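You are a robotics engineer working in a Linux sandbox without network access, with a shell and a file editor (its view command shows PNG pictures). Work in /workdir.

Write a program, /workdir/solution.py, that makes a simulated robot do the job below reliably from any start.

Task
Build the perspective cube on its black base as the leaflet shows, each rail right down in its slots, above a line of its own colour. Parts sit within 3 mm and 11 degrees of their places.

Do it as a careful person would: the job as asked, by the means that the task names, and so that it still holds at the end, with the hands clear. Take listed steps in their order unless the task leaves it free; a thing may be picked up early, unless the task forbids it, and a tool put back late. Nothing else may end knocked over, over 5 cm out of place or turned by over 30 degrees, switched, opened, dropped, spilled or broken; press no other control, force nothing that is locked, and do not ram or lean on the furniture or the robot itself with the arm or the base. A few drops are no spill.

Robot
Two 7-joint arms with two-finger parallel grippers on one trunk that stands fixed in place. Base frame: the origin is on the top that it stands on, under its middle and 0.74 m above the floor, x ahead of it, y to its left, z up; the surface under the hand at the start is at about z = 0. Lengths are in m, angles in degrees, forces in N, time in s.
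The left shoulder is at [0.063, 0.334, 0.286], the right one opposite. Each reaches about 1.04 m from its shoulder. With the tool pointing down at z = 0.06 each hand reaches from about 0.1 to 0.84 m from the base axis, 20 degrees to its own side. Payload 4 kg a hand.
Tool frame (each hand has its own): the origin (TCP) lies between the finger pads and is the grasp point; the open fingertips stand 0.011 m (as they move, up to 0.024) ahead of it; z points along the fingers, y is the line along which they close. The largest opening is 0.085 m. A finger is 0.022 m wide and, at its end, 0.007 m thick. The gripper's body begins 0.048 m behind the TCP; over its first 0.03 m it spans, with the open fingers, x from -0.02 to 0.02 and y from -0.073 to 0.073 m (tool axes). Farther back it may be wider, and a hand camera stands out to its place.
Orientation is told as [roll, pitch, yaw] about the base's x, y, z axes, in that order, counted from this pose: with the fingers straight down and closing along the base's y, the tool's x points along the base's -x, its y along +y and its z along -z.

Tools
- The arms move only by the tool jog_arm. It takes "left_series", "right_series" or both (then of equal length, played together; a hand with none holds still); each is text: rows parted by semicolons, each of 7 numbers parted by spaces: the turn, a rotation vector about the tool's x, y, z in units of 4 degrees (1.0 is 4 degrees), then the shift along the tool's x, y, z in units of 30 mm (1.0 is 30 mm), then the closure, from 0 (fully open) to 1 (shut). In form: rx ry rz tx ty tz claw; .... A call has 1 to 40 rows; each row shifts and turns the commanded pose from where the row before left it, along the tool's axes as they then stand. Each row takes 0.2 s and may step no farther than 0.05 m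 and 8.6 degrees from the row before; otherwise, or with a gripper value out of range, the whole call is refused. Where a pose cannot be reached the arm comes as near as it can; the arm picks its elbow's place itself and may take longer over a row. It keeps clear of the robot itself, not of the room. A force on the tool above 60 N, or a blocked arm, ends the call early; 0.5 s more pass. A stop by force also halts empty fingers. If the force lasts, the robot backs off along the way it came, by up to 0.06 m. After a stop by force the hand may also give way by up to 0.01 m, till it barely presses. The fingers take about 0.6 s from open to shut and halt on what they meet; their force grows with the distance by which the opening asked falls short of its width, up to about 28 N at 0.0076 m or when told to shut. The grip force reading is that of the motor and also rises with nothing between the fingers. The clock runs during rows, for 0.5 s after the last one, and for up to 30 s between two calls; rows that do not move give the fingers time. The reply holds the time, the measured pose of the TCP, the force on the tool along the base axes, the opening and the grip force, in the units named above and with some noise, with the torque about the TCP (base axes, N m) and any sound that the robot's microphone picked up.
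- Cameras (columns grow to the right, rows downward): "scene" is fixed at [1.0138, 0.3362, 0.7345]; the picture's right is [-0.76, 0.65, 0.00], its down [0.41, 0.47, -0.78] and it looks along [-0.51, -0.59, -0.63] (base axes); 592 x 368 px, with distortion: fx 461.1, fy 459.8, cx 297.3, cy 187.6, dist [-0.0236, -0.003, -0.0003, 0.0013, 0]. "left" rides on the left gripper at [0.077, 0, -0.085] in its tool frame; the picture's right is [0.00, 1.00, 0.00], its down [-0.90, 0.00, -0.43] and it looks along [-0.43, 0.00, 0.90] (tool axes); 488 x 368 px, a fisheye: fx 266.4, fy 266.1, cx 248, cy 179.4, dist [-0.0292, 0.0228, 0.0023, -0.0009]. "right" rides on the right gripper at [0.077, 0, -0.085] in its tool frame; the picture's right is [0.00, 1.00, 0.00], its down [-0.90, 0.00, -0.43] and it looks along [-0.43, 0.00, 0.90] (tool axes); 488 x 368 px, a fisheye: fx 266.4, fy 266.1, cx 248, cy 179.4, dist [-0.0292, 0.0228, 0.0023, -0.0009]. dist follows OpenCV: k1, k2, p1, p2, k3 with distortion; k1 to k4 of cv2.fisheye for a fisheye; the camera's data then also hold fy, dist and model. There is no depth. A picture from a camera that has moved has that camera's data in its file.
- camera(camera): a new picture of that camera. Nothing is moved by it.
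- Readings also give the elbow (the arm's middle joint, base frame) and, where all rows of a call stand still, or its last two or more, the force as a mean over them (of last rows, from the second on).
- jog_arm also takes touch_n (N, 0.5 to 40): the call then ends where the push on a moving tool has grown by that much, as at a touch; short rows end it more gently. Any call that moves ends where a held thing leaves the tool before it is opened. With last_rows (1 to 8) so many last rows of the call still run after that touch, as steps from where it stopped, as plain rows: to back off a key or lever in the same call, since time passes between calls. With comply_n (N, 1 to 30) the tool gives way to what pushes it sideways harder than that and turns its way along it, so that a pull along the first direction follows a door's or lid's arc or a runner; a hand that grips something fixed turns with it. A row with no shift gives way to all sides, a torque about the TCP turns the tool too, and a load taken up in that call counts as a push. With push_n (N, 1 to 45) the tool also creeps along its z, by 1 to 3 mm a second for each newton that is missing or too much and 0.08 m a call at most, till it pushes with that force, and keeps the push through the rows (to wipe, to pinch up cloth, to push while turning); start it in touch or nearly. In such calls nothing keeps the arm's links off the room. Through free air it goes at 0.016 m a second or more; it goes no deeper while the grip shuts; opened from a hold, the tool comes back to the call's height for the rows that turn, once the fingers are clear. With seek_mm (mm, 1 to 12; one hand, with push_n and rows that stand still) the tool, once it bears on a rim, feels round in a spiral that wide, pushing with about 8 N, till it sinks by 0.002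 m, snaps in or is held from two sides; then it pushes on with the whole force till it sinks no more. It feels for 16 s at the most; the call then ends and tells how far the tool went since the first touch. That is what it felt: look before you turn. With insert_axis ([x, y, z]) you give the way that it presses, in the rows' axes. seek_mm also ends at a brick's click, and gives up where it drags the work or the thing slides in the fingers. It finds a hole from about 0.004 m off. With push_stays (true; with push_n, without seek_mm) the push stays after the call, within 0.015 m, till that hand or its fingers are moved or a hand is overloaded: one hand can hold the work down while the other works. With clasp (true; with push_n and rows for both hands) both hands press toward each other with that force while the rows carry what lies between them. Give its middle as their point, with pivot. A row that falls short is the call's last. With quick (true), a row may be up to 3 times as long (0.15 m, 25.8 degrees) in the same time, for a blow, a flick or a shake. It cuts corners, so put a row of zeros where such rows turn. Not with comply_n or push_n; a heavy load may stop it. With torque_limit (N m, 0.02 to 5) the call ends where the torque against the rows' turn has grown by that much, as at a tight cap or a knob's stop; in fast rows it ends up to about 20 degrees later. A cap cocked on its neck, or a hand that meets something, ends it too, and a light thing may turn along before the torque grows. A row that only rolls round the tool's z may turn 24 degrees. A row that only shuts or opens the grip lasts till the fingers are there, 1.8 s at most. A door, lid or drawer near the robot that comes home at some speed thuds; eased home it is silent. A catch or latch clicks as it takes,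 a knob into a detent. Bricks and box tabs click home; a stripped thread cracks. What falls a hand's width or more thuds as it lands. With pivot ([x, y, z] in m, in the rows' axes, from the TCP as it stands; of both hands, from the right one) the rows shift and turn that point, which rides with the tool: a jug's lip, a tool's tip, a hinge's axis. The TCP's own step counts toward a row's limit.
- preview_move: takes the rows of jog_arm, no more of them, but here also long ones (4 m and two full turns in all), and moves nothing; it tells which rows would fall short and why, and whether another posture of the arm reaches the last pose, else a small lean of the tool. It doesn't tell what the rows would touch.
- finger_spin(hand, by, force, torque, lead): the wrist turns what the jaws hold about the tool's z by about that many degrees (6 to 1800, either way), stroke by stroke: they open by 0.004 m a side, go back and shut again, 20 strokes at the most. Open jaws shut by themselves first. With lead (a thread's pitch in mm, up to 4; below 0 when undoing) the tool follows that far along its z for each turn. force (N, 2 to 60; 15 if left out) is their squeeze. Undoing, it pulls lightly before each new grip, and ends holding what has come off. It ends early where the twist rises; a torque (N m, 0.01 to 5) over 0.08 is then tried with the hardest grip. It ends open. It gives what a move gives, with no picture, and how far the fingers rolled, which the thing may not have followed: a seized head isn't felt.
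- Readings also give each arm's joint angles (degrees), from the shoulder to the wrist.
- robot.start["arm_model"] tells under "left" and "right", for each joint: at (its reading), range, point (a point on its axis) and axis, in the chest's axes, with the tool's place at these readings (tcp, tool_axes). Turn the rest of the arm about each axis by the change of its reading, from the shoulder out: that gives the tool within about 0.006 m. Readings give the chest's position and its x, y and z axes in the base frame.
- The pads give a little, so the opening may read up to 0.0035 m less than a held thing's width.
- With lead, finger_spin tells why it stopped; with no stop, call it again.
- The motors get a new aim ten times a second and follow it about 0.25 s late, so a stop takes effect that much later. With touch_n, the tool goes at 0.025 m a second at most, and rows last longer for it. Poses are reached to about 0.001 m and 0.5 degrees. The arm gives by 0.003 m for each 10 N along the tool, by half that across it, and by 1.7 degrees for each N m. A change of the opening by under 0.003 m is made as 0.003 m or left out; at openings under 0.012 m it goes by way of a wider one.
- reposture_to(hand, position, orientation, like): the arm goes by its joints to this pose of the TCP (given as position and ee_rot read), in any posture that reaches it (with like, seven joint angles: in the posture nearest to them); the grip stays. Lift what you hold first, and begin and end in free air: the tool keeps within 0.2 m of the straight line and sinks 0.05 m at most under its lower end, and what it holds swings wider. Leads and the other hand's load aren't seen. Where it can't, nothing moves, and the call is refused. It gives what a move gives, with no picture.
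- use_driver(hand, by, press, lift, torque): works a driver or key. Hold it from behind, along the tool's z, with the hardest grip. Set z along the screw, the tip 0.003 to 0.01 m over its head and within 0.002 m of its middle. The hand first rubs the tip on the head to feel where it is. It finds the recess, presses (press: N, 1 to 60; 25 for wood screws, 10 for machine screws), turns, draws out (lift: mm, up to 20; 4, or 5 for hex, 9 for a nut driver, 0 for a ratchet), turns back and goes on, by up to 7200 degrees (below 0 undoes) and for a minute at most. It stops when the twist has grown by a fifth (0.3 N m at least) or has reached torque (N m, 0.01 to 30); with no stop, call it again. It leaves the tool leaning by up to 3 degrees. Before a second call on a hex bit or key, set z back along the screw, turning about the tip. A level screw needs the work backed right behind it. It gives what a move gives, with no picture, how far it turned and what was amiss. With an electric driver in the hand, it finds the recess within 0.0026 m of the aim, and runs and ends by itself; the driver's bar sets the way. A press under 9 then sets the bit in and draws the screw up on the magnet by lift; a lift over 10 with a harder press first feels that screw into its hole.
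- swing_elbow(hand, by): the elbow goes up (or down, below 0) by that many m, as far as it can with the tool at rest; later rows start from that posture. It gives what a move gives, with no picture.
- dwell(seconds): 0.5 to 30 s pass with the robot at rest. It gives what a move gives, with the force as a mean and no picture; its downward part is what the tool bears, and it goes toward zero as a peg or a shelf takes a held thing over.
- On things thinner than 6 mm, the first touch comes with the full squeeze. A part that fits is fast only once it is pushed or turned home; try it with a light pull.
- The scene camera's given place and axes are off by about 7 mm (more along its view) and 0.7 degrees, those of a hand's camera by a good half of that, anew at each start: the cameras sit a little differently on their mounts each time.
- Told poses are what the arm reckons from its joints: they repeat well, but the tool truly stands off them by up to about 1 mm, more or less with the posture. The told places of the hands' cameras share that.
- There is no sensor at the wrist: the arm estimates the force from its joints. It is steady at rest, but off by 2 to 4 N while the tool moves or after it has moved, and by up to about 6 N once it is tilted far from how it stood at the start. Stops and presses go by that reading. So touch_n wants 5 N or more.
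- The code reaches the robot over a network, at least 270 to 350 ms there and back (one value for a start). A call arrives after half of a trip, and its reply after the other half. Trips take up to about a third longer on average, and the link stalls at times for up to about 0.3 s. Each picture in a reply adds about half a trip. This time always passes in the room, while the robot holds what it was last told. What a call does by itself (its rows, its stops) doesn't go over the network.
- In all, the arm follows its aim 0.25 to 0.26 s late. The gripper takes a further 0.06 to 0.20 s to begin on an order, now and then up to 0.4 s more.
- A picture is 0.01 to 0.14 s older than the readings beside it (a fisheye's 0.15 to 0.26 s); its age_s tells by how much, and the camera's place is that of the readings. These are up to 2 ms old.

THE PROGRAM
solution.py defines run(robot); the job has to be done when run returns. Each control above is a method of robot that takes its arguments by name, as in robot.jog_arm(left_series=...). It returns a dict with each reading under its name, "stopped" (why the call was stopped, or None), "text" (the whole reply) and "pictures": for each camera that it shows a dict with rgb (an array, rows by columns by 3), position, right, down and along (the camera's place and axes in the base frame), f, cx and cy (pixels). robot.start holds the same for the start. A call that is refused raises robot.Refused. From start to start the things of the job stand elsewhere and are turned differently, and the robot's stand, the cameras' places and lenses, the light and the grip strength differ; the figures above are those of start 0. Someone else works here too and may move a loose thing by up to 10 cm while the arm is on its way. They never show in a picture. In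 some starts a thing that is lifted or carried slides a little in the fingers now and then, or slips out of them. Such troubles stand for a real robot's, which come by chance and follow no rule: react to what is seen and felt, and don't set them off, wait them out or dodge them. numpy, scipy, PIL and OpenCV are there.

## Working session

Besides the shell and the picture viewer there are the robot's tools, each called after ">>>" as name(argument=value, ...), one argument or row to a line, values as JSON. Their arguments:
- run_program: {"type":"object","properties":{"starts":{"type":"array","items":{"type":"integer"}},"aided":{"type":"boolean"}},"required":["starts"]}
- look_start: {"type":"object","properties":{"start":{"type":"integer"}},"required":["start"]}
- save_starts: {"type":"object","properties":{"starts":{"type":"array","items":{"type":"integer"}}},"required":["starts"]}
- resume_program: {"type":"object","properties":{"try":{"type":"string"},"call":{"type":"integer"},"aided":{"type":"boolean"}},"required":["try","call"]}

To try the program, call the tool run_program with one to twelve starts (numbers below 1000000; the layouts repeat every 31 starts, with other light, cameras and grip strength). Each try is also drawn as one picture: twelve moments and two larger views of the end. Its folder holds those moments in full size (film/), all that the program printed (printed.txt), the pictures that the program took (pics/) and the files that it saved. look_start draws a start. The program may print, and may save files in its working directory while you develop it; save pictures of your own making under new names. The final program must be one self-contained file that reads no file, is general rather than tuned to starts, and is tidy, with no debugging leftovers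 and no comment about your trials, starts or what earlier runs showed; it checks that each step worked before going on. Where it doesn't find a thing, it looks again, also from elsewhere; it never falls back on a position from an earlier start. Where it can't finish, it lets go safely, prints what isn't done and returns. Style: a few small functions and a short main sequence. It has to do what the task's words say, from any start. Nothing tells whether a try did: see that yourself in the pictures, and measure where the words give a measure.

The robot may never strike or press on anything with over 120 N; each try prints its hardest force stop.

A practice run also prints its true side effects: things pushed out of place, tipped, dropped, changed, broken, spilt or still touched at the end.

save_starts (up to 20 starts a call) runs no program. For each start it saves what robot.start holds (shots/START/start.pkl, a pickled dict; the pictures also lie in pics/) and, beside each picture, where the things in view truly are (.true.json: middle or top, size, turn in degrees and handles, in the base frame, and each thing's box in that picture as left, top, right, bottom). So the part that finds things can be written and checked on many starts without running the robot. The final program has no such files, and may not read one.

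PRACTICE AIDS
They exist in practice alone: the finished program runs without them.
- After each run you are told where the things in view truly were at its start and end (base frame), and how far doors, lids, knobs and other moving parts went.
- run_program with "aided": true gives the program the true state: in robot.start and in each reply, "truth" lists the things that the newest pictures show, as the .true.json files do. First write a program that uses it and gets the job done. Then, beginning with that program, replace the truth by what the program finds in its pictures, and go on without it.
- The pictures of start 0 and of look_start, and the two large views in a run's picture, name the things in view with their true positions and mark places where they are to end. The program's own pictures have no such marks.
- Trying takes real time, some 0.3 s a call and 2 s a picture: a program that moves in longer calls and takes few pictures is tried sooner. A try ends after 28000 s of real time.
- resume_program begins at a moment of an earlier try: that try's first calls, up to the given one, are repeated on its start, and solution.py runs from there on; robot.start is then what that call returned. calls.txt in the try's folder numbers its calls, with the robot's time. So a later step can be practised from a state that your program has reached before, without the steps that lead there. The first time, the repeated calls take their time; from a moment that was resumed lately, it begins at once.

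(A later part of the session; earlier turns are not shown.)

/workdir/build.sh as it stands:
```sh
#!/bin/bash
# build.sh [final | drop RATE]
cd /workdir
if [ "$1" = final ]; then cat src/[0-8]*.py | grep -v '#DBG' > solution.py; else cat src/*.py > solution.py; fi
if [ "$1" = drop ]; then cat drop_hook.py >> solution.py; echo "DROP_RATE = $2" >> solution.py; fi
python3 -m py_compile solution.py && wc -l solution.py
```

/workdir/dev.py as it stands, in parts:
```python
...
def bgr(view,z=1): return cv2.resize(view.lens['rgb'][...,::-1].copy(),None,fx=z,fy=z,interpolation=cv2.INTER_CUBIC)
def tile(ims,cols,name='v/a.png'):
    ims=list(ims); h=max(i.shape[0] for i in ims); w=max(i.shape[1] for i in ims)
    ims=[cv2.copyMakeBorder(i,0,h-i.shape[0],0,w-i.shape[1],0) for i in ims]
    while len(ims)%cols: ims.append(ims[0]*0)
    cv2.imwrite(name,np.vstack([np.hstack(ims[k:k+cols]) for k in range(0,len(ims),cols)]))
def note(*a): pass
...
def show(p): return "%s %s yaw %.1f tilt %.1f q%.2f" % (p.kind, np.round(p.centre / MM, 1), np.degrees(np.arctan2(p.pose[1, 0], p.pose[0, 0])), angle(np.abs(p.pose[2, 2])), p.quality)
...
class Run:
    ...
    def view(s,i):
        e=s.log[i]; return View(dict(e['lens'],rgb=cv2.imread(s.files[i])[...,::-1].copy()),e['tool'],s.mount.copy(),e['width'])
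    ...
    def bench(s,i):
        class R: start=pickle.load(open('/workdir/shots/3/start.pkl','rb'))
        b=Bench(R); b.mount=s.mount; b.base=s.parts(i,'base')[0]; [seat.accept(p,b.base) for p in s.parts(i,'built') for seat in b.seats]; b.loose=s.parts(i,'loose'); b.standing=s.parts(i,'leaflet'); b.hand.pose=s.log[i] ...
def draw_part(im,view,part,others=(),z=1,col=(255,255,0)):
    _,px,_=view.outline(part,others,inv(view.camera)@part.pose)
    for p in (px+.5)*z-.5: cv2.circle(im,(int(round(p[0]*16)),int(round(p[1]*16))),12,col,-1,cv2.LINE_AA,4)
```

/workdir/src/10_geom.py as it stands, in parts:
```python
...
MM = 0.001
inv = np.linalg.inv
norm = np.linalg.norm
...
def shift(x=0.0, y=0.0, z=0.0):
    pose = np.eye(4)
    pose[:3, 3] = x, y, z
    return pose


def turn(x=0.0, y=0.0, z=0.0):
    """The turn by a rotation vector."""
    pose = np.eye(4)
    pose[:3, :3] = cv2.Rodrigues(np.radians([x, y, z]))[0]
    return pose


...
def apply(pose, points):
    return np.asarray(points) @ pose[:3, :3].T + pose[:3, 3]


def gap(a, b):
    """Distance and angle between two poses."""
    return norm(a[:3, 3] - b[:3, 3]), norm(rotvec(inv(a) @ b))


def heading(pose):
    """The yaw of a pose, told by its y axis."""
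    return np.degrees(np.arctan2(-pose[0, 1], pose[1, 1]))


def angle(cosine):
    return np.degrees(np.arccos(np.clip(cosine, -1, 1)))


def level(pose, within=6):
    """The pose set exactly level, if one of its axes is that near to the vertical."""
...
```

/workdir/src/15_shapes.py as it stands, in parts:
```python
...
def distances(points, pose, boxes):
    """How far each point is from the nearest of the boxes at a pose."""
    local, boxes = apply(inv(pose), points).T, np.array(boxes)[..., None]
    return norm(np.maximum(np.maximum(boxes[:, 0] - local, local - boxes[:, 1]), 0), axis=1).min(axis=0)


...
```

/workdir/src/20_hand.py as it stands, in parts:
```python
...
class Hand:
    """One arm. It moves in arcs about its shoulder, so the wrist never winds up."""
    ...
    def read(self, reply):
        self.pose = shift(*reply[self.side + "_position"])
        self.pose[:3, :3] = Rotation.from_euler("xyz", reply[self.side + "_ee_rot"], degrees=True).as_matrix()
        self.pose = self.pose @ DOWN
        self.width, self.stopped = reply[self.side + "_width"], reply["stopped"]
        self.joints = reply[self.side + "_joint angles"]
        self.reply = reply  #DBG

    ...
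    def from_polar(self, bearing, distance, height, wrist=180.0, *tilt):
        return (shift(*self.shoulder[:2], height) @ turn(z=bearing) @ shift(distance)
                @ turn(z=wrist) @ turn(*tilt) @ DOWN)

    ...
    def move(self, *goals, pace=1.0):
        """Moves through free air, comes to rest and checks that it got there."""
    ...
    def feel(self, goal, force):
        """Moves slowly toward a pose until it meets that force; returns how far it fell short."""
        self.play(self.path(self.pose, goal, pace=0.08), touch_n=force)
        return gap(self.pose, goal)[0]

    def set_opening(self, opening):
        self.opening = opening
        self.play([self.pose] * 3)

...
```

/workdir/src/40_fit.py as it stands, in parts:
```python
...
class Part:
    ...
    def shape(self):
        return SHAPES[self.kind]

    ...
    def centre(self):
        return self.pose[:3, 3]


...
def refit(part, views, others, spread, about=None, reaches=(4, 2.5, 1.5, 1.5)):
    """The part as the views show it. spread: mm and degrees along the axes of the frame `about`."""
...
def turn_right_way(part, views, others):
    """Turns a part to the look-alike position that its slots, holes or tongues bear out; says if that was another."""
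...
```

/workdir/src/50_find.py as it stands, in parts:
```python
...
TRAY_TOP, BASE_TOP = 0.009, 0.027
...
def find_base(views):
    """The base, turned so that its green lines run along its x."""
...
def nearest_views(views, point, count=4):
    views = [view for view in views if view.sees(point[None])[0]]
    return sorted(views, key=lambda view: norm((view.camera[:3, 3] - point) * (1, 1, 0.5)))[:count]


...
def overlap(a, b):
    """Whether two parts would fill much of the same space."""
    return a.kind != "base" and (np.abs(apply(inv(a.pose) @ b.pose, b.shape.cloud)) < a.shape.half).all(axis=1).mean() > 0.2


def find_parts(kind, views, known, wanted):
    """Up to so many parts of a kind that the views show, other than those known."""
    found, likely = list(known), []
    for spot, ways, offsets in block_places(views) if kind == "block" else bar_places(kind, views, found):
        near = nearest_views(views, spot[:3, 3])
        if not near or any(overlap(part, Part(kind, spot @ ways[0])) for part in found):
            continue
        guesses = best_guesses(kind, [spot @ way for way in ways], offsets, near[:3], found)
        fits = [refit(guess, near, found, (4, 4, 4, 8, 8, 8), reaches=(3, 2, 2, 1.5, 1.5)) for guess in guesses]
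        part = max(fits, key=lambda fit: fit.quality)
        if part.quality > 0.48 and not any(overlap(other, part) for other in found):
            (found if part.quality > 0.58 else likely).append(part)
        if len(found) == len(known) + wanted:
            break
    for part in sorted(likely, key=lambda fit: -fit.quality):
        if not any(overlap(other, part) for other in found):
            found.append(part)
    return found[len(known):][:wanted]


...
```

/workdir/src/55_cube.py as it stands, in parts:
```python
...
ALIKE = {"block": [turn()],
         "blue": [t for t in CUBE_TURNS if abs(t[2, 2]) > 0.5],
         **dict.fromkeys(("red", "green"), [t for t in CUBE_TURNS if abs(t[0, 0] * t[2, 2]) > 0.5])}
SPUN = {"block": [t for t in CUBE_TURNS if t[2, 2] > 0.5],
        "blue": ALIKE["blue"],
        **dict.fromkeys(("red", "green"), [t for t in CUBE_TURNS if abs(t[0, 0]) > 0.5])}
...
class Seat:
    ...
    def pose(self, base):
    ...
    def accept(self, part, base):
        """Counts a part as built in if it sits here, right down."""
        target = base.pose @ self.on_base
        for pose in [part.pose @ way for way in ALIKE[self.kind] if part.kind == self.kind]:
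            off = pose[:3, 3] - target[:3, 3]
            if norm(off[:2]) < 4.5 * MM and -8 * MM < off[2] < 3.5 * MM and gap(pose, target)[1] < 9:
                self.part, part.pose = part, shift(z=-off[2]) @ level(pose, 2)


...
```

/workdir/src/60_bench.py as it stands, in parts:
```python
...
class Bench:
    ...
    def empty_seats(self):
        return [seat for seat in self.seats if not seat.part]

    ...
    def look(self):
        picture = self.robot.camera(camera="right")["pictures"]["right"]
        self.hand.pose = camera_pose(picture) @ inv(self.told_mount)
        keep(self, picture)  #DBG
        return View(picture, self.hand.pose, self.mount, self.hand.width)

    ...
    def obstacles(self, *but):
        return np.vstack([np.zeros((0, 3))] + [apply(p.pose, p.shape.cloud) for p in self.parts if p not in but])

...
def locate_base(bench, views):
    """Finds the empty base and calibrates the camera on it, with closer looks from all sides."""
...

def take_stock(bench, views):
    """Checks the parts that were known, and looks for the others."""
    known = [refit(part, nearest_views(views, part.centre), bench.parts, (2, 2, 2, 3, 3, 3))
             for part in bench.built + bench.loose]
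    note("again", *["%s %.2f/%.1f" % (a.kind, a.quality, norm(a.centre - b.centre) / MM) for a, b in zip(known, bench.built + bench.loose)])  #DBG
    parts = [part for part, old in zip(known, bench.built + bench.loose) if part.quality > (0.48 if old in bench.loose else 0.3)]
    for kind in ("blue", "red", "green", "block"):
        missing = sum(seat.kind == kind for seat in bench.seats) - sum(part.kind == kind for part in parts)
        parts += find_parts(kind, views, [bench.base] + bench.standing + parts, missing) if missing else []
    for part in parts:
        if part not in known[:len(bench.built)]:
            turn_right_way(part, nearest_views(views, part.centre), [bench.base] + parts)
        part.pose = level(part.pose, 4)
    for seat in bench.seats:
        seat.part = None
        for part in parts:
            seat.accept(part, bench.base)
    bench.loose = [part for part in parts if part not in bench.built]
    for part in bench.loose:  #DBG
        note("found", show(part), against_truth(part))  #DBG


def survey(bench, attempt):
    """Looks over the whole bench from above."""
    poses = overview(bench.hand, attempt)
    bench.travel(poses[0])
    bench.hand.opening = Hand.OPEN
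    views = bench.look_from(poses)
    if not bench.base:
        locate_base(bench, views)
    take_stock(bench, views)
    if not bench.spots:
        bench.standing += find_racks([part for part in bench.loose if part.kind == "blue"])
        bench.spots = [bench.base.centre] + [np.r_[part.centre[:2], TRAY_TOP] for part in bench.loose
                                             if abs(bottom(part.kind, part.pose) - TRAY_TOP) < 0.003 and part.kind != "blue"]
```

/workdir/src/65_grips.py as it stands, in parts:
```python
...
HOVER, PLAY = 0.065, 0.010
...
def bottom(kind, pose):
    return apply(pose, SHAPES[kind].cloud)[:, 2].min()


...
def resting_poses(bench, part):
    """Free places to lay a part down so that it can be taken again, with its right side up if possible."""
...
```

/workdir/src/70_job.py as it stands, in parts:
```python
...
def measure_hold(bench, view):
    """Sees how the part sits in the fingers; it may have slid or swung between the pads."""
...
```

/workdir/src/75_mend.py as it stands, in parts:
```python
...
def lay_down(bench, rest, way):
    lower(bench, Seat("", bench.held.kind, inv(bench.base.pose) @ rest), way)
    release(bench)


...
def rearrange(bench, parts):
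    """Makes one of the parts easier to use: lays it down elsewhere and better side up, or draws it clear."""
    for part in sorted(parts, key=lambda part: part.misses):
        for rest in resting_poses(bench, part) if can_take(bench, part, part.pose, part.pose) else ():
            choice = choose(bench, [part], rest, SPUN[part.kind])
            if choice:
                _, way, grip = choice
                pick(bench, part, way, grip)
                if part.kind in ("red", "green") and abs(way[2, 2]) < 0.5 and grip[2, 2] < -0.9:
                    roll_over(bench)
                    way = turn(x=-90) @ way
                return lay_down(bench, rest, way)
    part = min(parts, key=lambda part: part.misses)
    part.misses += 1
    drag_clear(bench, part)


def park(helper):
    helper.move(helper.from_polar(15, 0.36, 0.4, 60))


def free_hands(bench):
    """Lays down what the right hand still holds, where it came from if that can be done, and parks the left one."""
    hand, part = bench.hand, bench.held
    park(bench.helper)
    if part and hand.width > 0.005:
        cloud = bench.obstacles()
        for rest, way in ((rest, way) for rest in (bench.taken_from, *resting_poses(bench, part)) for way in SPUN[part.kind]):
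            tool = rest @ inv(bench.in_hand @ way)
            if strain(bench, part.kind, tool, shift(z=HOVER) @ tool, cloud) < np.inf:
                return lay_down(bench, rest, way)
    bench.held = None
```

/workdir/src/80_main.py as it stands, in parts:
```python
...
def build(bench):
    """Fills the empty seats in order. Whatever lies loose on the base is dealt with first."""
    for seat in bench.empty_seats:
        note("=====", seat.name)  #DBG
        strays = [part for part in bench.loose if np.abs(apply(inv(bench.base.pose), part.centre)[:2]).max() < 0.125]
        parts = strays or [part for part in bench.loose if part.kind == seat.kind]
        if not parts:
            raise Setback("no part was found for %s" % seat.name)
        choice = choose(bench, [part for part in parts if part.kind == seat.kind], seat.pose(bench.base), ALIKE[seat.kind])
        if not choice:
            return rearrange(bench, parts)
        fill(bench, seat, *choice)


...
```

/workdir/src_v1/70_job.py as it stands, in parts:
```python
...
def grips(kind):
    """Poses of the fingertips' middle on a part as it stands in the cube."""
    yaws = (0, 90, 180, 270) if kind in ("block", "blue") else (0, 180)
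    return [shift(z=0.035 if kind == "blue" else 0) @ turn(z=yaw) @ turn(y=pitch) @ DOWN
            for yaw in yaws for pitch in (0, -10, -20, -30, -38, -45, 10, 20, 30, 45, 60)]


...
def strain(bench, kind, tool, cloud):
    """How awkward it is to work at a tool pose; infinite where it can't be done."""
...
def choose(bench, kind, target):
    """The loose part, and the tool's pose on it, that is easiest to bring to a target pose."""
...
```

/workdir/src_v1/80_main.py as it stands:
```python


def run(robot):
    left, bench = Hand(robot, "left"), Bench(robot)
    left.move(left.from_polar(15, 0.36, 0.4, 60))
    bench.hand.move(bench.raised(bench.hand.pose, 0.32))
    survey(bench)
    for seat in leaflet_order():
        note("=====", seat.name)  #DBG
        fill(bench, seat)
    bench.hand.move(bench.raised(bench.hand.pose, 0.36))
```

```bash
cd /workdir && python3 - <<'E'
def sub(p,a,b):
    s=open(p).read(); assert s.count(a)==1,(p,a,s.count(a)); open(p,'w').write(s.replace(a,b))
sub('src/50_find.py','''    return a.kind != "base" and (np.abs(apply(inv(a.pose) @ b.pose, b.shape.cloud)) < a.shape.half).all(axis=1).mean() > 0.2
''','''    return (distances(apply(b.pose, b.shape.cloud) + (0, 0, 0.004 * (a.kind == "base")), a.pose, a.shape.boxes) == 0).mean() > 0.2
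''')
sub('src/50_find.py','''any(overlap(part, Part(kind, spot @ ways[0])) for part in found):''','''any(overlap(part, Part(kind, spot @ ways[0])) for part in found if part.kind != "base"):''')
sub('src/50_find.py','''        fits = [refit(guess, near, found, (4, 4, 4, 8, 8, 8), reaches=(3, 2, 2, 1.5, 1.5)) for guess in guesses]
        part = max(fits, key=lambda fit: fit.quality)
''','''        fits = [refit(guess, near, found, (4, 4, 4, tilt, tilt, 8), reaches=(3, 2, 2, 1.5, 1.5))
                for guess in guesses for tilt in (0.3, 8)]
        part = max(fits, key=lambda fit: fit.quality + 0.06 * (np.abs(fit.pose[2, :3]).max() > 0.999))
''')
sub('src/55_cube.py','''norm(off[:2]) < 4.5 * MM and -8 * MM < off[2] < 3.5 * MM and gap(pose, target)[1] < 9:
                self.part, part.pose = part, shift(z=-off[2]) @ level(pose, 2)''','''norm(off[:2]) < 5 * MM and -8 * MM < off[2] < 6 * MM and gap(pose, target)[1] < 10:
                self.part, part.pose = part, shift(z=-off[2]) @ level(pose, 2 if self.kind == "blue" else 10)''')
s=open('src/60_bench.py').read()
old=s[s.index('def take_stock'):s.index('    for kind in ("blue", "red", "green", "block"):')]
new='''def follow_base(bench, views):
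    """Checks where the base is; if it has been moved, what is built on it has gone along."""
    guesses = [bench.base] + [Part("base", found.pose @ turn(z=yaw)) for found in [find_base(views)] if found
                              for yaw in (0, 180) if gap(found.pose @ turn(z=yaw), bench.base.pose)[1] < 90]
    fits = [refit(guess, views, bench.built, (5, 5, 0.1, 0.02, 0.02, 2), reaches=(5, 3, 2, 1.5)) for guess in guesses]
    seen = max(fits, key=lambda fit: fit.quality)
    note("base again", *map(show, fits))  #DBG
    if seen.quality > 0.45 and np.any(np.greater(gap(seen.pose, bench.base.pose), (0.003, 1.5))):
        for part in bench.built + [bench.base]:
            part.pose = seen.pose @ inv(bench.base.pose) @ part.pose


def take_stock(bench, views):
    """Checks the parts that were known, and looks for the others."""
    parts = []
    for part in bench.built + bench.loose:
        near = nearest_views(views, part.centre)
        seen = refit(part, near, bench.parts, (2, 2, 2, 3, 3, 3))
        note("again", show(seen), "moved %.1f" % (norm(seen.centre - part.centre) / MM), len(near))  #DBG
        if part in bench.loose:
            parts += [seen] * int(seen.quality > 0.48)
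        elif not near or seen.quality > 0.3:
            parts.append(part if gap(seen.pose, part.pose)[0] < 0.005 else seen)
'''
s=s.replace(old,new)
s=s.replace('''        if part not in known[:len(bench.built)]:
            turn_right_way(part, nearest_views(views, part.centre), [bench.base] + parts)
        part.pose = level(part.pose, 4)
''','''        if part not in bench.built:
            turn_right_way(part, nearest_views(views, part.centre), [bench.base] + parts)
            part.pose = level(part.pose, 8)
''')
s=s.replace('''    if not bench.base:
        locate_base(bench, views)
''','''    (follow_base if bench.base else locate_base)(bench, views)
''')
open('src/60_bench.py','w').write(s)

s=open('src/75_mend.py').read()
old=s[s.index('def park'):]
new='''def park(helper):
    """Takes the left hand out of the way; what it still holds is let go down on the table."""
    rest = helper.from_polar(15, 0.36, 0.4, 60)
    helper.move(rest)
    if helper.opening == 0 and helper.width > 0.005:
        helper.feel(shift(z=-0.35) @ rest, 6)
        helper.set_opening(Hand.OPEN)
        helper.move(rest)


def free_hands(bench):
    """Lays down what the right hand still holds, where it came from if that can be done, and parks the left one."""
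    part = bench.held
    if bench.helper.opening == 0:
        bench.helper.set_opening(0.04 if bench.hand.opening == 0 else 0)
    park(bench.helper)
    if part and bench.hand.opening == 0 and bench.hand.width > 0.005:
        def awkward(choice):
            tool = choice[0] @ inv(bench.in_hand @ choice[1])
            return strain(bench, part.kind, tool, shift(z=HOVER) @ tool, cloud) == np.inf

        cloud = bench.obstacles()
        lay_down(bench, *min(product((bench.taken_from, *resting_poses(bench, part)), [turn()] + SPUN[part.kind]), key=awkward))
    bench.held = None
'''
s=s.replace(old,new); open('src/75_mend.py','w').write(s)
sub('src/80_main.py','''        strays = [part for part in bench.loose if np.abs(apply(inv(bench.base.pose), part.centre)[:2]).max() < 0.125]
''','''        strays = [part for part in bench.loose
                  if np.abs(apply(inv(bench.base.pose), part.centre)[:2]).max() < 0.125 and part.misses < 6]
''')
E
sed -n '/^def roll_over/,/^def drag/p' src/75_mend.py
```

```text
def roll_over(bench):
    """The left hand takes the held rail by its end and gives it a quarter turn between the opened fingers."""
    hand, helper = bench.hand, bench.helper
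    lying = max(SPUN[bench.held.kind], key=lambda way: (bench.in_hand @ way)[0, 0] - (bench.in_hand @ way)[2, 2])
    bench.travel(shift(0.45, -0.15, 0.35) @ turn(z=-90) @ inv(bench.in_hand @ lying))
    measure_hold(bench, bench.look())
    vice = hand.pose @ bench.in_hand @ lying @ shift(-0.062) @ turn(y=90) @ turn(z=180)
    helper.opening = 0.04
    helper.move(vice @ shift(z=-0.07))
    helper.feel(vice, 8)
    helper.set_opening(0)
    check_hold(bench, helper)
    hand.set_opening(0.045)
    helper.play([vice @ turn(z=roll) for roll in (*range(-6, -91, -6), -90, -90)])
    hand.set_opening(0)
    check_hold(bench, hand)
    bench.in_hand = bench.in_hand @ turn(x=90)
    helper.set_opening(0.04)
    helper.play([vice @ turn(z=-90) @ shift(z=-back) for back in (0.02, 0.05, 0.08)]
                + [vice @ turn(z=roll) @ shift(z=-0.08) for roll in range(-84, 1, 6)])
    park(helper)


def drag_clear(bench, part):
```

```bash
cd /workdir && python3 - <<'E'
def sub(p,a,b):
    s=open(p).read(); assert s.count(a)==1,(p,a,s.count(a)); open(p,'w').write(s.replace(a,b))
sub('src/75_mend.py','''    if bench.helper.opening == 0:
        bench.helper.set_opening(0.04 if bench.hand.opening == 0 else 0)
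''','')
sub('src/75_mend.py','if part and bench.hand.opening == 0 and bench.hand.width > 0.005:','if part and bench.hand.width > 0.005:')
E
cat > ev.sh <<'E'
#!/bin/bash
# ev.sh run : events of a run
grep -n "^=====\|SETBACK\|DROPPED\|REFUSED\|HEARD\|^drag\|^ROLL\|^rearrange\|Traceback" runs/$1/notes.txt | awk '/=====/{last=$0;next} {if(last!="")printf "%s\n",last; last=""; print "    "substr($0,1,130)}'
E
chmod +x ev.sh; sed -i 's/^def rearrange(bench, parts):\n//' src/75_mend.py; python3 - <<'E'
def sub(p,a,b):
    s=open(p).read(); assert s.count(a)==1,(p,a,s.count(a)); open(p,'w').write(s.replace(a,b))
sub('/workdir/src/75_mend.py','''                _, way, grip = choice
''','''                _, way, grip = choice
                note("rearrange", show(part), "to", show(Part(part.kind, rest @ inv(way))))  #DBG
''')
sub('/workdir/src/75_mend.py','''    measure_hold(bench, bench.look())
''','''    note("ROLL")  #DBG
    measure_hold(bench, bench.look())
''')
E
./build.sh drop 0.3
```

```text
1268 solution.py
```

>>> run_program(
  starts=[7,12,26],
  aided=true,
)

```text
start 7: the program ran to its end; ended at 2290 s after 1020 calls; force stops 0; side effects: none; picture: runs/016_start7/film.png
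truly, at the start (base frame, m): corner block middle [0.468, -0.699, 0.029], turned 92.0 degrees; corner block middle [0.407, -0.66, 0.029], turned 2.0 degrees; corner block middle [0.275, -0.682, 0.029], turned 93.0 degrees; corner block middle [0.201, -0.697, 0.029], turned 146.0 degrees; corner block middle [0.435, 0.048, 0.029], turned -2.0 degrees; corner block middle [0.34, 0.063, 0.029], turned -107.0 degrees; corner block middle [0.275, 0.048, 0.029], turned -175.0 degrees; corner block middle [0.175, 0.06, 0.029], turned 134.0 degrees; red rail middle [0.445, -0.552, 0.018], turned -89.0 degrees; red rail middle [0.39, -0.552, 0.018], turned -92.0 degrees; red rail middle [0.335, -0.552, 0.018], turned -88.0 degrees; red rail middle [0.242, -0.547, 0.018], turned 96.0 degrees; green rail middle [0.445, -0.082, 0.018], turned -89.0 degrees; green rail middle [0.39, -0.082, 0.018], turned -92.0 degrees; green rail middle [0.335, -0.082, 0.018], turned -88.0 degrees; green rail middle [0.28, -0.082, 0.018], turned -91.0 degrees
truly, at the end (base frame, m): corner block middle [0.468, -0.699, 0.029], turned 92.0 degrees; corner block middle [0.407, -0.66, 0.029], turned 2.0 degrees; corner block middle [0.377, -0.402, 0.047], turned 90.0 degrees; corner block middle [0.201, -0.697, 0.029], turned 146.0 degrees; corner block middle [0.377, -0.232, 0.047], turned 179.0 degrees; corner block middle [0.207, -0.231, 0.047], turned -90.0 degrees; corner block middle [0.275, 0.048, 0.029], turned -175.0 degrees; corner block middle [0.206, -0.401, 0.047], turned 0.0 degrees; red rail middle [0.377, -0.317, 0.047], turned 90.0 degrees; red rail middle [0.39, -0.552, 0.018], turned -92.0 degrees; red rail middle [0.206, -0.316, 0.047], turned 90.0 degrees; red rail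 middle [0.242, -0.547, 0.018], turned 96.0 degrees; green rail middle [0.292, -0.231, 0.047], turned 0.0 degrees; green rail middle [0.292, -0.402, 0.047], turned -1.0 degrees; green rail middle [0.336, -0.082, 0.018], turned -88.0 degrees; green rail middle [0.28, -0.082, 0.018], turned -91.0 degrees
Setback: practice drop
Setback: the fingers did not get hold of the green part
Setback: practice drop
Setback: practice drop
Setback: practice drop
Setback: the fingers did not get hold of the blue part
Setback: the blue part is no longer there
Setback: the blue part is no longer there
Not done: post 4, top block 1, top block 2, top block 3, top block 4, top green rail 1, top green rail 2, top red rail 1, top red rail 2

start 12: the program ran to its end; ended at 1435 s after 591 calls; force stops 0; side effects: none; picture: runs/016_start12/film.png
truly, at the start (base frame, m): corner block middle [0.535, -0.682, 0.029], turned -90.0 degrees; corner block middle [0.43, -0.666, 0.029], turned 5.0 degrees; corner block middle [0.375, -0.682, 0.029], turned 93.0 degrees; corner block middle [0.257, -0.688, 0.029], turned 62.0 degrees; corner block middle [0.519, 0.066, 0.029], turned -26.0 degrees; corner block middle [0.317, 0.059, 0.029], turned 82.0 degrees; corner block middle [0.375, 0.048, 0.029], turned -175.0 degrees; corner block middle [0.227, -0.084, 0.026], turned 115.0 degrees; red rail middle [0.545, -0.552, 0.018], turned -89.0 degrees; red rail middle [0.49, -0.552, 0.018], turned -92.0 degrees; red rail middle [0.435, -0.552, 0.018], turned -88.0 degrees; red rail middle [0.38, -0.552, 0.018], turned -91.0 degrees; green rail middle [0.545, -0.082, 0.018], turned -89.0 degrees; green rail middle [0.49, -0.082, 0.018], turned -92.0 degrees; green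 rail middle [0.435, -0.082, 0.018], turned -88.0 degrees; green rail middle [0.38, -0.082, 0.018], turned -91.0 degrees
truly, at the end (base frame, m): corner block middle [0.477, -0.402, 0.047], turned 90.0 degrees; corner block middle [0.306, -0.401, 0.047], turned 2.0 degrees; corner block middle [0.307, -0.401, 0.217], turned 0.0 degrees; corner block middle [0.477, -0.401, 0.217], turned 90.0 degrees; corner block middle [0.478, -0.232, 0.217], turned 180.0 degrees; corner block middle [0.307, -0.231, 0.047], turned -90.0 degrees; corner block middle [0.477, -0.232, 0.047], turned 180.0 degrees; corner block middle [0.309, -0.23, 0.217], turned -90.0 degrees; red rail middle [0.477, -0.317, 0.047], turned -90.0 degrees; red rail middle [0.306, -0.316, 0.047], turned -91.0 degrees; red rail middle [0.478, -0.317, 0.217], turned -90.0 degrees; red rail middle [0.308, -0.315, 0.217], turned 89.0 degrees; green rail middle [0.394, -0.231, 0.217], turned 179.0 degrees; green rail middle [0.393, -0.231, 0.047], turned 180.0 degrees; green rail middle [0.392, -0.401, 0.047], turned 180.0 degrees; green rail middle [0.392, -0.401, 0.217], turned 180.0 degrees
Setback: practice drop
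Setback: practice drop
Setback: practice drop
Setback: the block part is no longer there
Setback: practice drop
Not done: nothing

start 26: the program ran to its end; ended at 1395 s after 589 calls; force stops 0; side effects: none; picture: runs/016_start26/film.png
truly, at the start (base frame, m): corner block middle [0.591, -0.701, 0.027], turned 125.0 degrees; corner block middle [0.455, -0.682, 0.029], turned 5.0 degrees; corner block middle [0.358, -0.704, 0.029], turned 135.0 degrees; corner block middle [0.225, -0.689, 0.025], turned 87.0 degrees; corner block middle [0.58, 0.045, 0.029], turned 6.0 degrees; corner block middle [0.455, 0.048, 0.029], turned -86.0 degrees; corner block middle [0.375, 0.048, 0.029], turned -175.0 degrees; corner block middle [0.215, 0.008, 0.025], turned 158.0 degrees; red rail middle [0.545, -0.552, 0.018], turned -89.0 degrees; red rail middle [0.49, -0.552, 0.018], turned -92.0 degrees; red rail middle [0.435, -0.552, 0.018], turned -88.0 degrees; red rail middle [0.38, -0.552, 0.018], turned -91.0 degrees; green rail middle [0.545, -0.082, 0.018], turned -89.0 degrees; green rail middle [0.49, -0.082, 0.018], turned -92.0 degrees; green rail middle [0.435, -0.082, 0.018], turned -88.0 degrees; green rail middle [0.38, -0.082, 0.018], turned -91.0 degrees
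truly, at the end (base frame, m): corner block middle [0.305, -0.232, 0.217], turned -90.0 degrees; corner block middle [0.305, -0.402, 0.047], turned 0.0 degrees; corner block middle [0.305, -0.402, 0.217], turned 0.0 degrees; corner block middle [0.475, -0.231, 0.217], turned -180.0 degrees; corner block middle [0.475, -0.402, 0.047], turned 90.0 degrees; corner block middle [0.475, -0.232, 0.047], turned 180.0 degrees; corner block middle [0.305, -0.232, 0.047], turned -90.0 degrees; corner block middle [0.475, -0.401, 0.217], turned 90.0 degrees; red rail middle [0.475, -0.317, 0.047], turned -90.0 degrees; red rail middle [0.475, -0.316, 0.217], turned -90.0 degrees; red rail middle [0.305, -0.317, 0.047], turned -90.0 degrees; red rail middle [0.305, -0.317, 0.217], turned 90.0 degrees; green rail middle [0.39, -0.232, 0.047], turned -180.0 degrees; green rail middle [0.39, -0.402, 0.047], turned -180.0 degrees; green rail middle [0.391, -0.402, 0.217], turned -180.0 degrees; green rail middle [0.39, -0.232, 0.217], turned -179.0 degrees
Setback: the fingers did not get hold of the block part
Setback: practice drop
Setback: practice drop
Setback: practice drop
Setback: practice drop
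Not done: nothing
```

```bash
cd /workdir; for r in 7 12 26; do echo "## $r"; ./ev.sh 016_start$r; done 2>&1 | cut -c1-150
```

```text
## 7
59:===== bottom block 1
    73:DROPPED bottom block 1 row 1 at [0.17 0.06 0.18]
    74:SETBACK practice drop
261:===== bottom green rail 2
    273:SETBACK the fingers did not get hold of the green part
336:===== bottom green rail 2
    350:DROPPED bottom green rail 2 row 3 at [ 0.42 -0.06  0.12]
    351:SETBACK practice drop
495:===== post 1
    509:DROPPED post 1 row 1 at [ 0.2  -0.59  0.29]
    510:SETBACK practice drop
591:===== post 2
    606:DROPPED post 2 row 4 at [ 0.28 -0.1   0.22]
    607:SETBACK practice drop
663:===== post 2
    665:rearrange blue [357.8 -92.7  32.5] yaw 122.4 tilt 77.3 q0.68 to blue [435.   48.5  18. ] yaw -180.0 tilt 90.0 q0.00
745:===== post 2
    757:SETBACK the fingers did not get hold of the blue part
838:===== post 3
    846:SETBACK the blue part is no longer there
903:===== post 3
    911:SETBACK the blue part is no longer there
992:===== post 4
    994:rearrange blue [435.7  49.3  24.8] yaw -179.8 tilt 90.0 q0.74 to blue [435.   48.5  18. ] yaw -180.0 tilt 90.0 q0.00
1072:===== post 4
    1074:rearrange blue [436.1  50.4  24.2] yaw -180.0 tilt 90.0 q0.66 to blue [435.   48.5  18. ] yaw -180.0 tilt 90.0 q0.00
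1153:===== post 4
    1155:rearrange blue [435.7  49.3  24.2] yaw -179.5 tilt 90.0 q0.75 to blue [435.   48.5  18. ] yaw -0.0 tilt 90.0 q0.00
1235:===== post 4
    1237:rearrange blue [435.3  48.6  24.2] yaw 0.6 tilt 90.0 q0.63 to blue [435.   48.5  18. ] yaw -180.0 tilt 90.0 q0.00
1316:===== post 4
    1318:rearrange blue [434.7  50.6  24.7] yaw -179.7 tilt 90.0 q0.75 to blue [435.   48.5  18. ] yaw -180.0 tilt 90.0 q0.00
1396:===== post 4
    1398:rearrange blue [435.5  48.6  23.8] yaw -179.9 tilt 90.0 q0.66 to blue [435.   48.5  18. ] yaw -180.0 tilt 90.0 q0.00
1477:===== post 4
    1479:rearrange blue [435.5  49.6  24.5] yaw -179.8 tilt 90.0 q0.74 to blue [435.   48.5  18. ] yaw -180.0 tilt 90.0 q0.00
1557:===== post 4
    1559:rearrange blue [435.6  49.7  24.7] yaw -179.8 tilt 90.0 q0.71 to blue [435.   48.5  18. ] yaw -180.0 tilt 90.0 q0.00
1638:===== post 4
    1640:rearrange blue [436.1  49.4  24.8] yaw -179.8 tilt 90.0 q0.77 to blue [435.   48.5  18. ] yaw -180.0 tilt 90.0 q0.00
1718:===== post 4
    1720:rearrange blue [435.5  49.8  24. ] yaw -179.9 tilt 90.0 q0.67 to blue [435.   48.5  18. ] yaw -180.0 tilt 90.0 q0.00
1798:===== post 4
    1800:rearrange blue [434.8  49.3  24.5] yaw -179.6 tilt 90.0 q0.74 to blue [435.   48.5  18. ] yaw -180.0 tilt 90.0 q0.00
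## 12
58:===== bottom block 1
    71:DROPPED bottom block 1 row 12 at [ 0.38 -0.58  0.15]
    72:SETBACK practice drop
315:===== bottom red rail 2
    328:DROPPED bottom red rail 2 row 11 at [ 0.43 -0.42  0.12]
    329:SETBACK practice drop
414:===== post 1
    427:DROPPED post 1 row 0 at [ 0.29 -0.51  0.22]
    428:SETBACK practice drop
624:===== top block 3
    631:SETBACK the block part is no longer there
710:===== top block 4
    723:DROPPED top block 4 row 0 at [ 0.22 -0.08  0.16]
    724:SETBACK practice drop
## 26
56:===== bottom block 1
    68:SETBACK the fingers did not get hold of the block part
226:===== bottom green rail 1
    239:DROPPED bottom green rail 1 row 0 at [ 0.44 -0.08  0.11]
    240:SETBACK practice drop
434:===== post 2
    447:DROPPED post 2 row 2 at [ 0.31 -0.58  0.22]
    448:SETBACK practice drop
528:===== post 3
    541:DROPPED post 3 row 6 at [ 0.38 -0.16  0.22]
    542:SETBACK practice drop
719:===== top block 4
    732:DROPPED top block 4 row 1 at [ 0.58 -0.69  0.2 ]
    733:SETBACK practice drop
```

View /workdir/runs/016_start7/film.png

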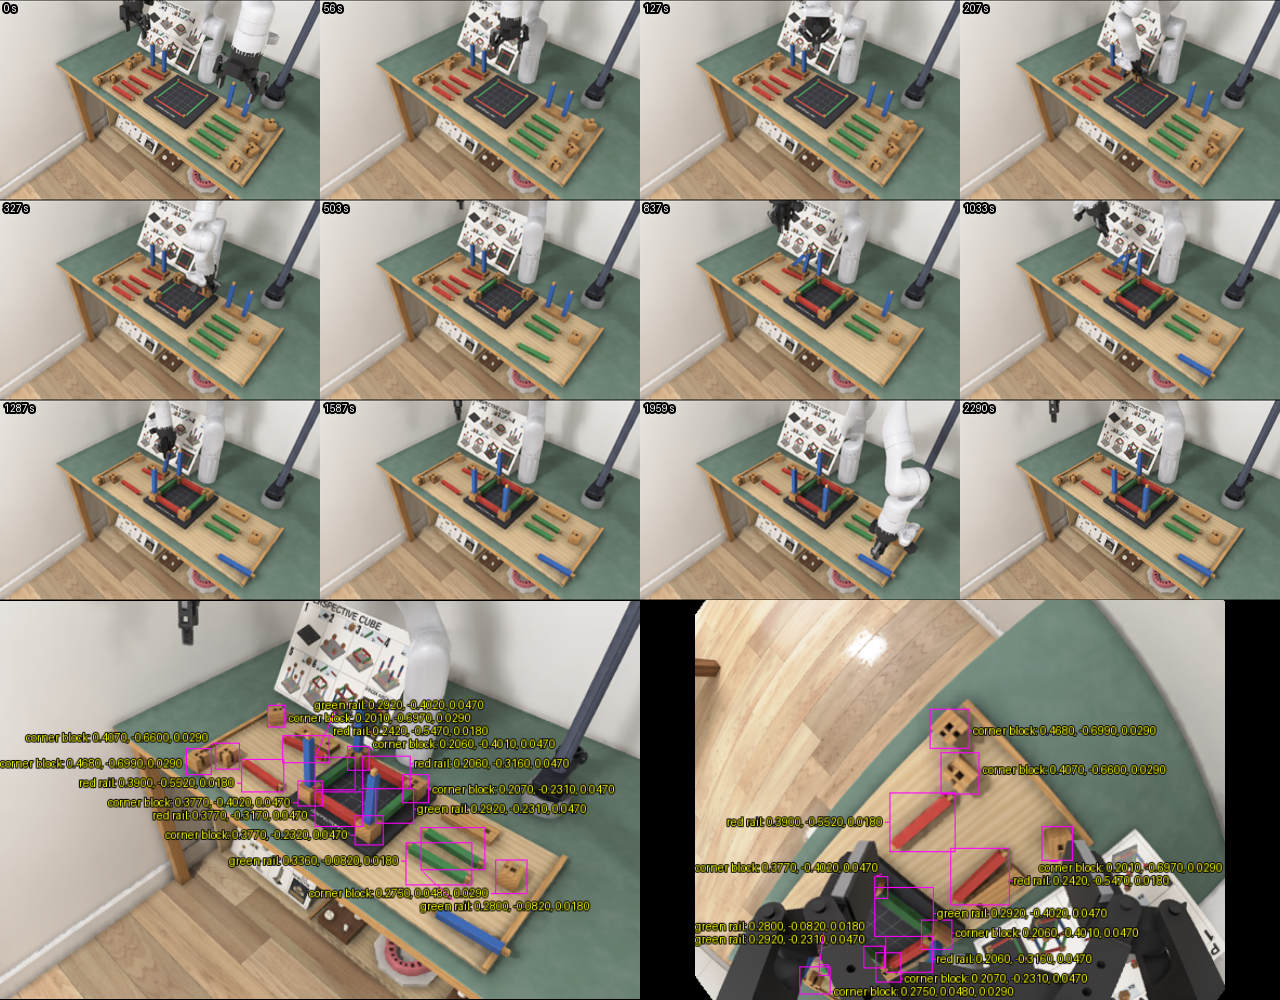

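```bash
cd /workdir && cat > t32.py <<'E'
exec(open('dev.py').read())
r=Run('016_start7'); b=r.bench(len(r.log)-1)
log=r.log; first=[x for x in log if x['loose']][0]['loose']
b.spots=[b.base.centre]+[np.r_[p[:2,3],TRAY_TOP] for k,p in first if abs(bottom(k,p)-TRAY_TOP)<0.003 and k!='blue']
part=[p for p in b.loose if p.kind=='blue'][0]; seat=b.empty_seats[0]; print(seat.name,show(part))
racks=[rack.pose @ shift(0, y, 0.074) for rack in b.standing for y in (-0.04, 0.04) if rack.kind=='rack']
cloud=b.obstacles(part)
for name,tg in [('seat',seat.pose(b.base))]+[('rack',x) for x in racks]:
    ok=[]
    for c,g in grips('blue',tg):
        t=tg@g
        if angle(-t[2,2])>25 and strain(b,'blue',t,shift(z=HOVER)@t,cloud)<np.inf: ok.append((round(heading(t)),round(np.degrees(np.arcsin(t[2,0])))))
    print(name,tg[:2,3],sorted(set(ok)))
for spot in [(.435,.048),(.445,-.082),(.39,-.082),(.445,-.552),(.335,-.552)]:
  for yaw in (0,45,90,135):
    pose=shift(*spot,.018)@turn(z=yaw)@turn(y=-90); ok=[]
    for way in ALIKE['blue']:
      for c,g in grips('blue',turn()):
        t=pose@way@g
        if strain(b,'blue',t,t@shift(z=-HOVER),cloud)<np.inf: ok.append(round(np.degrees(np.arcsin(g[2,0]))))
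    print(spot,yaw,sorted(set(ok)))
t=time.time(); choose(b,[part],seat.pose(b.base),ALIKE['blue']); print(time.time()-t)
E
OMP_NUM_THREADS=1 python3 t32.py; sed -n '261,273p;745,757p;838,846p;903,911p' runs/016_start7/notes.txt | grep "^chose\|^pick\|touch\|SETB" | cut -c1-190
```

```text
post 4 blue [435.9  48.7  25.2] yaw -179.8 tilt 88.4 q0.00
seat [ 0.21 -0.23] [(-180, -45), (-180, -40), (-180, -35), (-180, -30), (-90, -45), (-90, -40), (-90, -35), (-90, -30)]
rack [ 0.2  -0.59] [(-1, -45), (-1, -40), (-1, -35), (-1, -30), (-1, 30), (89, -45), (89, -40), (89, -35), (89, -30), (179, -45), (179, -40), (179, -35), (179, -30), (179, 30)]
rack [ 0.2  -0.51] [(89, -45), (89, -40), (89, -35), (89, -30), (179, -45), (179, -40), (179, -35), (179, -30)]
rack [ 0.2  -0.05] [(-180, -45), (-180, -40), (-180, -35), (-180, -30), (-180, 30), (-90, -45), (-90, -40), (-90, -35), (-90, -30), (0, -45), (0, -40), (0, -35), (0, -30), (0, 30)]
rack [ 0.2  -0.13] [(-180, -45), (-180, -40), (-180, -35), (-180, -30), (-90, -45), (-90, -40), (-90, -35), (-90, -30)]
(0.435, 0.048) 0 [60]
(0.435, 0.048) 45 []
(0.435, 0.048) 90 [45, 60]
(0.435, 0.048) 135 [-45, -40, -35, -30, 45, 60]
(0.445, -0.082) 0 [60]
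(0.445, -0.082) 45 [60]
(0.445, -0.082) 90 [-45, 45, 60]
(0.445, -0.082) 135 [-45, -40, -35, -30, 45, 60]
(0.39, -0.082) 0 [60]
(0.39, -0.082) 45 [60]
(0.39, -0.082) 90 [45, 60]
(0.39, -0.082) 135 [-45, -40, 45, 60]
(0.445, -0.552) 0 [60]
(0.445, -0.552) 45 [-45, -40, -35, -30, 45, 60]
(0.445, -0.552) 90 [60]
(0.445, -0.552) 135 [60]
(0.335, -0.552) 0 []
(0.335, -0.552) 45 [60]
(0.335, -0.552) 90 [45, 60]
(0.335, -0.552) 135 []
0.18399596214294434
chose green [444.9 -81.6  16.2] yaw 91.1 tilt 0.0 q0.74 cost 2.3 pitch -0 yaw -180 tips [ 0. -0. -6.]
pick green [445.6 -82.6  15.7] yaw 90.9 tilt 0.1 q0.69 was green [444.9 -81.6  16.2] yaw 91.1 tilt 0.0 q0.74 TRUTH err [ 0.6 -0.6 -2.3] yaw -0.1 tilt 0
jog 18 {'touch_n': 8} off [ -0.59  -0.27 -15.87] [-0.04 -0.17  0.26] w 27.6 F [0.2, -0.5, 1.5] J [ 32  40  -1 103   1  37  57] stopped in row 15 (right hand): the force on the tool changed b
SETBACK the fingers did not get hold of the green part
chose blue [ 251.8 -525.4  184.7] yaw -50.0 tilt 20.9 q0.61 cost 2.3 pitch -0 yaw -90 tips [-0.  0. 29.]
pick blue [ 249.6 -524.7  184.6] yaw -51.7 tilt 21.0 q0.47 was blue [ 251.8 -525.4  184.7] yaw -50.0 tilt 20.9 q0.61 
jog 18 {'touch_n': 8} off [-0.32 -0.19  0.48] [-0.14 -0.21  0.13] w 27.9 F [2.6, -0.7, 0.3] J [-49  18 -13 104   9  80 -18] None
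SETBACK the fingers did not get hold of the blue part
chose blue [208.2 291.4 200.3] yaw -178.6 tilt 45.8 q0.64 cost 5.6 pitch -0 yaw -90 tips [ 0.  0. 29.]
pick blue [193.  280.7 200.4] yaw -179.9 tilt 45.2 q0.09 was blue [208.2 291.4 200.3] yaw -178.6 tilt 45.8 q0.64 
SETBACK the blue part is no longer there
chose blue [209.  290.9 199.9] yaw -179.8 tilt 44.9 q0.53 cost 7.5 pitch -0 yaw -90 tips [ 0.  0. 29.]
pick blue [213.  288.4 199.2] yaw 176.9 tilt 44.5 q0.13 was blue [209.  290.9 199.9] yaw -179.8 tilt 44.9 q0.53 
SETBACK the blue part is no longer there
```

```bash
cd /workdir && sed -n '680,838p' runs/016_start7/notes.txt | grep "blue\|^look\|====" | grep -v "^again blue.*q0.[6-9].*moved [0-2]" | cut -c1-120 | tr '\n' ';' | sed 's/;look/ /g' | tr ';' '\n'
cat > t33.py <<'E'
exec(open('dev.py').read())
r=Run('016_start7')
def idx(line): return [int(l.split()[1]) for l in r.notes[:line] if l.startswith('look')][-1]
ims=[]
for line in (745,838):
    i=idx(line); V=[r.view(k) for k in range(i-9,i+1)]; b=r.bench(i+1)
    for p in b.loose:
        if p.kind=='blue' and p.centre[2]>.15:
            near=nearest_views(V,p.centre); print(show(p),len(near))
            for v in (near*3)[:3]:
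                im=bgr(v,1); draw_part(im,v,p,(),1,(0,255,255)); ims.append(im)
tile(ims[:6],3)
E
OMP_NUM_THREADS=1 python3 t33.py
```

```text
look 99
placed blue [435.4  48.1  25.8] yaw -180.0 tilt 89.0 q0.64 moved [ 0.02 -0.    2.58]   100  101  102  103  104  105  106  107  108  109
again blue [227.5 297.3 188.9] yaw -177.6 tilt 46.1 q0.16 moved 1.3 1
again blue [255.1 297.3 205.8] yaw -131.5 tilt 49.8 q0.13 moved 1.0 1
found blue [435.5  49.2  23.8] yaw -179.9 tilt 90.0 q0.66 
found blue [ 251.8 -525.4  184.7] yaw -50.0 tilt 20.9 q0.61 
found blue [ 196.2 -540.4   85.7] yaw -2.0 tilt 38.9 q0.77 
===== post 2
chose blue [ 251.8 -525.4  184.7] yaw -50.0 tilt 20.9 q0.61 cost 2.3 pitch -0 yaw -90 tips [-0.  0. 29.]  110
pick blue [ 249.6 -524.7  184.6] yaw -51.7 tilt 21.0 q0.47 was blue [ 251.8 -525.4  184.7] yaw -50.0 tilt 20.9 q0.61 
SETBACK the fingers did not get hold of the blue part  111  112  113  114  115  116  117  118  119  120
again blue [ 248.5 -525.3  184.1] yaw -52.8 tilt 22.2 q0.21 moved 1.4 2
found blue [435.6  49.3  24.6] yaw -179.8 tilt 90.0 q0.74 
found blue [ 195.9 -540.6   85.5] yaw -2.1 tilt 38.5 q0.67 
found blue [208.2 291.4 200.3] yaw -178.6 tilt 45.8 q0.64 
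===== post 2
chose blue [ 195.9 -540.6   85.5] yaw -2.1 tilt 38.5 q0.67 cost 4.9 pitch -40 yaw 90 tips [ 3.86 -0.   30.4 ]  121
pick blue [ 196.6 -540.7   85.7] yaw -1.4 tilt 38.7 q0.74 was blue [ 195.9 -540.6   85.5] yaw -2.1 tilt 38.5 q0.67   122  123
placed blue [ 376.9 -401.9  131.8] yaw -0.1 tilt 0.3 q0.66 moved [ 0.04 -0.3  -0.28] 
===== post 3
blue [ 251.8 -525.4  184.7] yaw -50.0 tilt 20.9 q0.00 1
blue [208.2 291.4 200.3] yaw -178.6 tilt 45.8 q0.00 1
```

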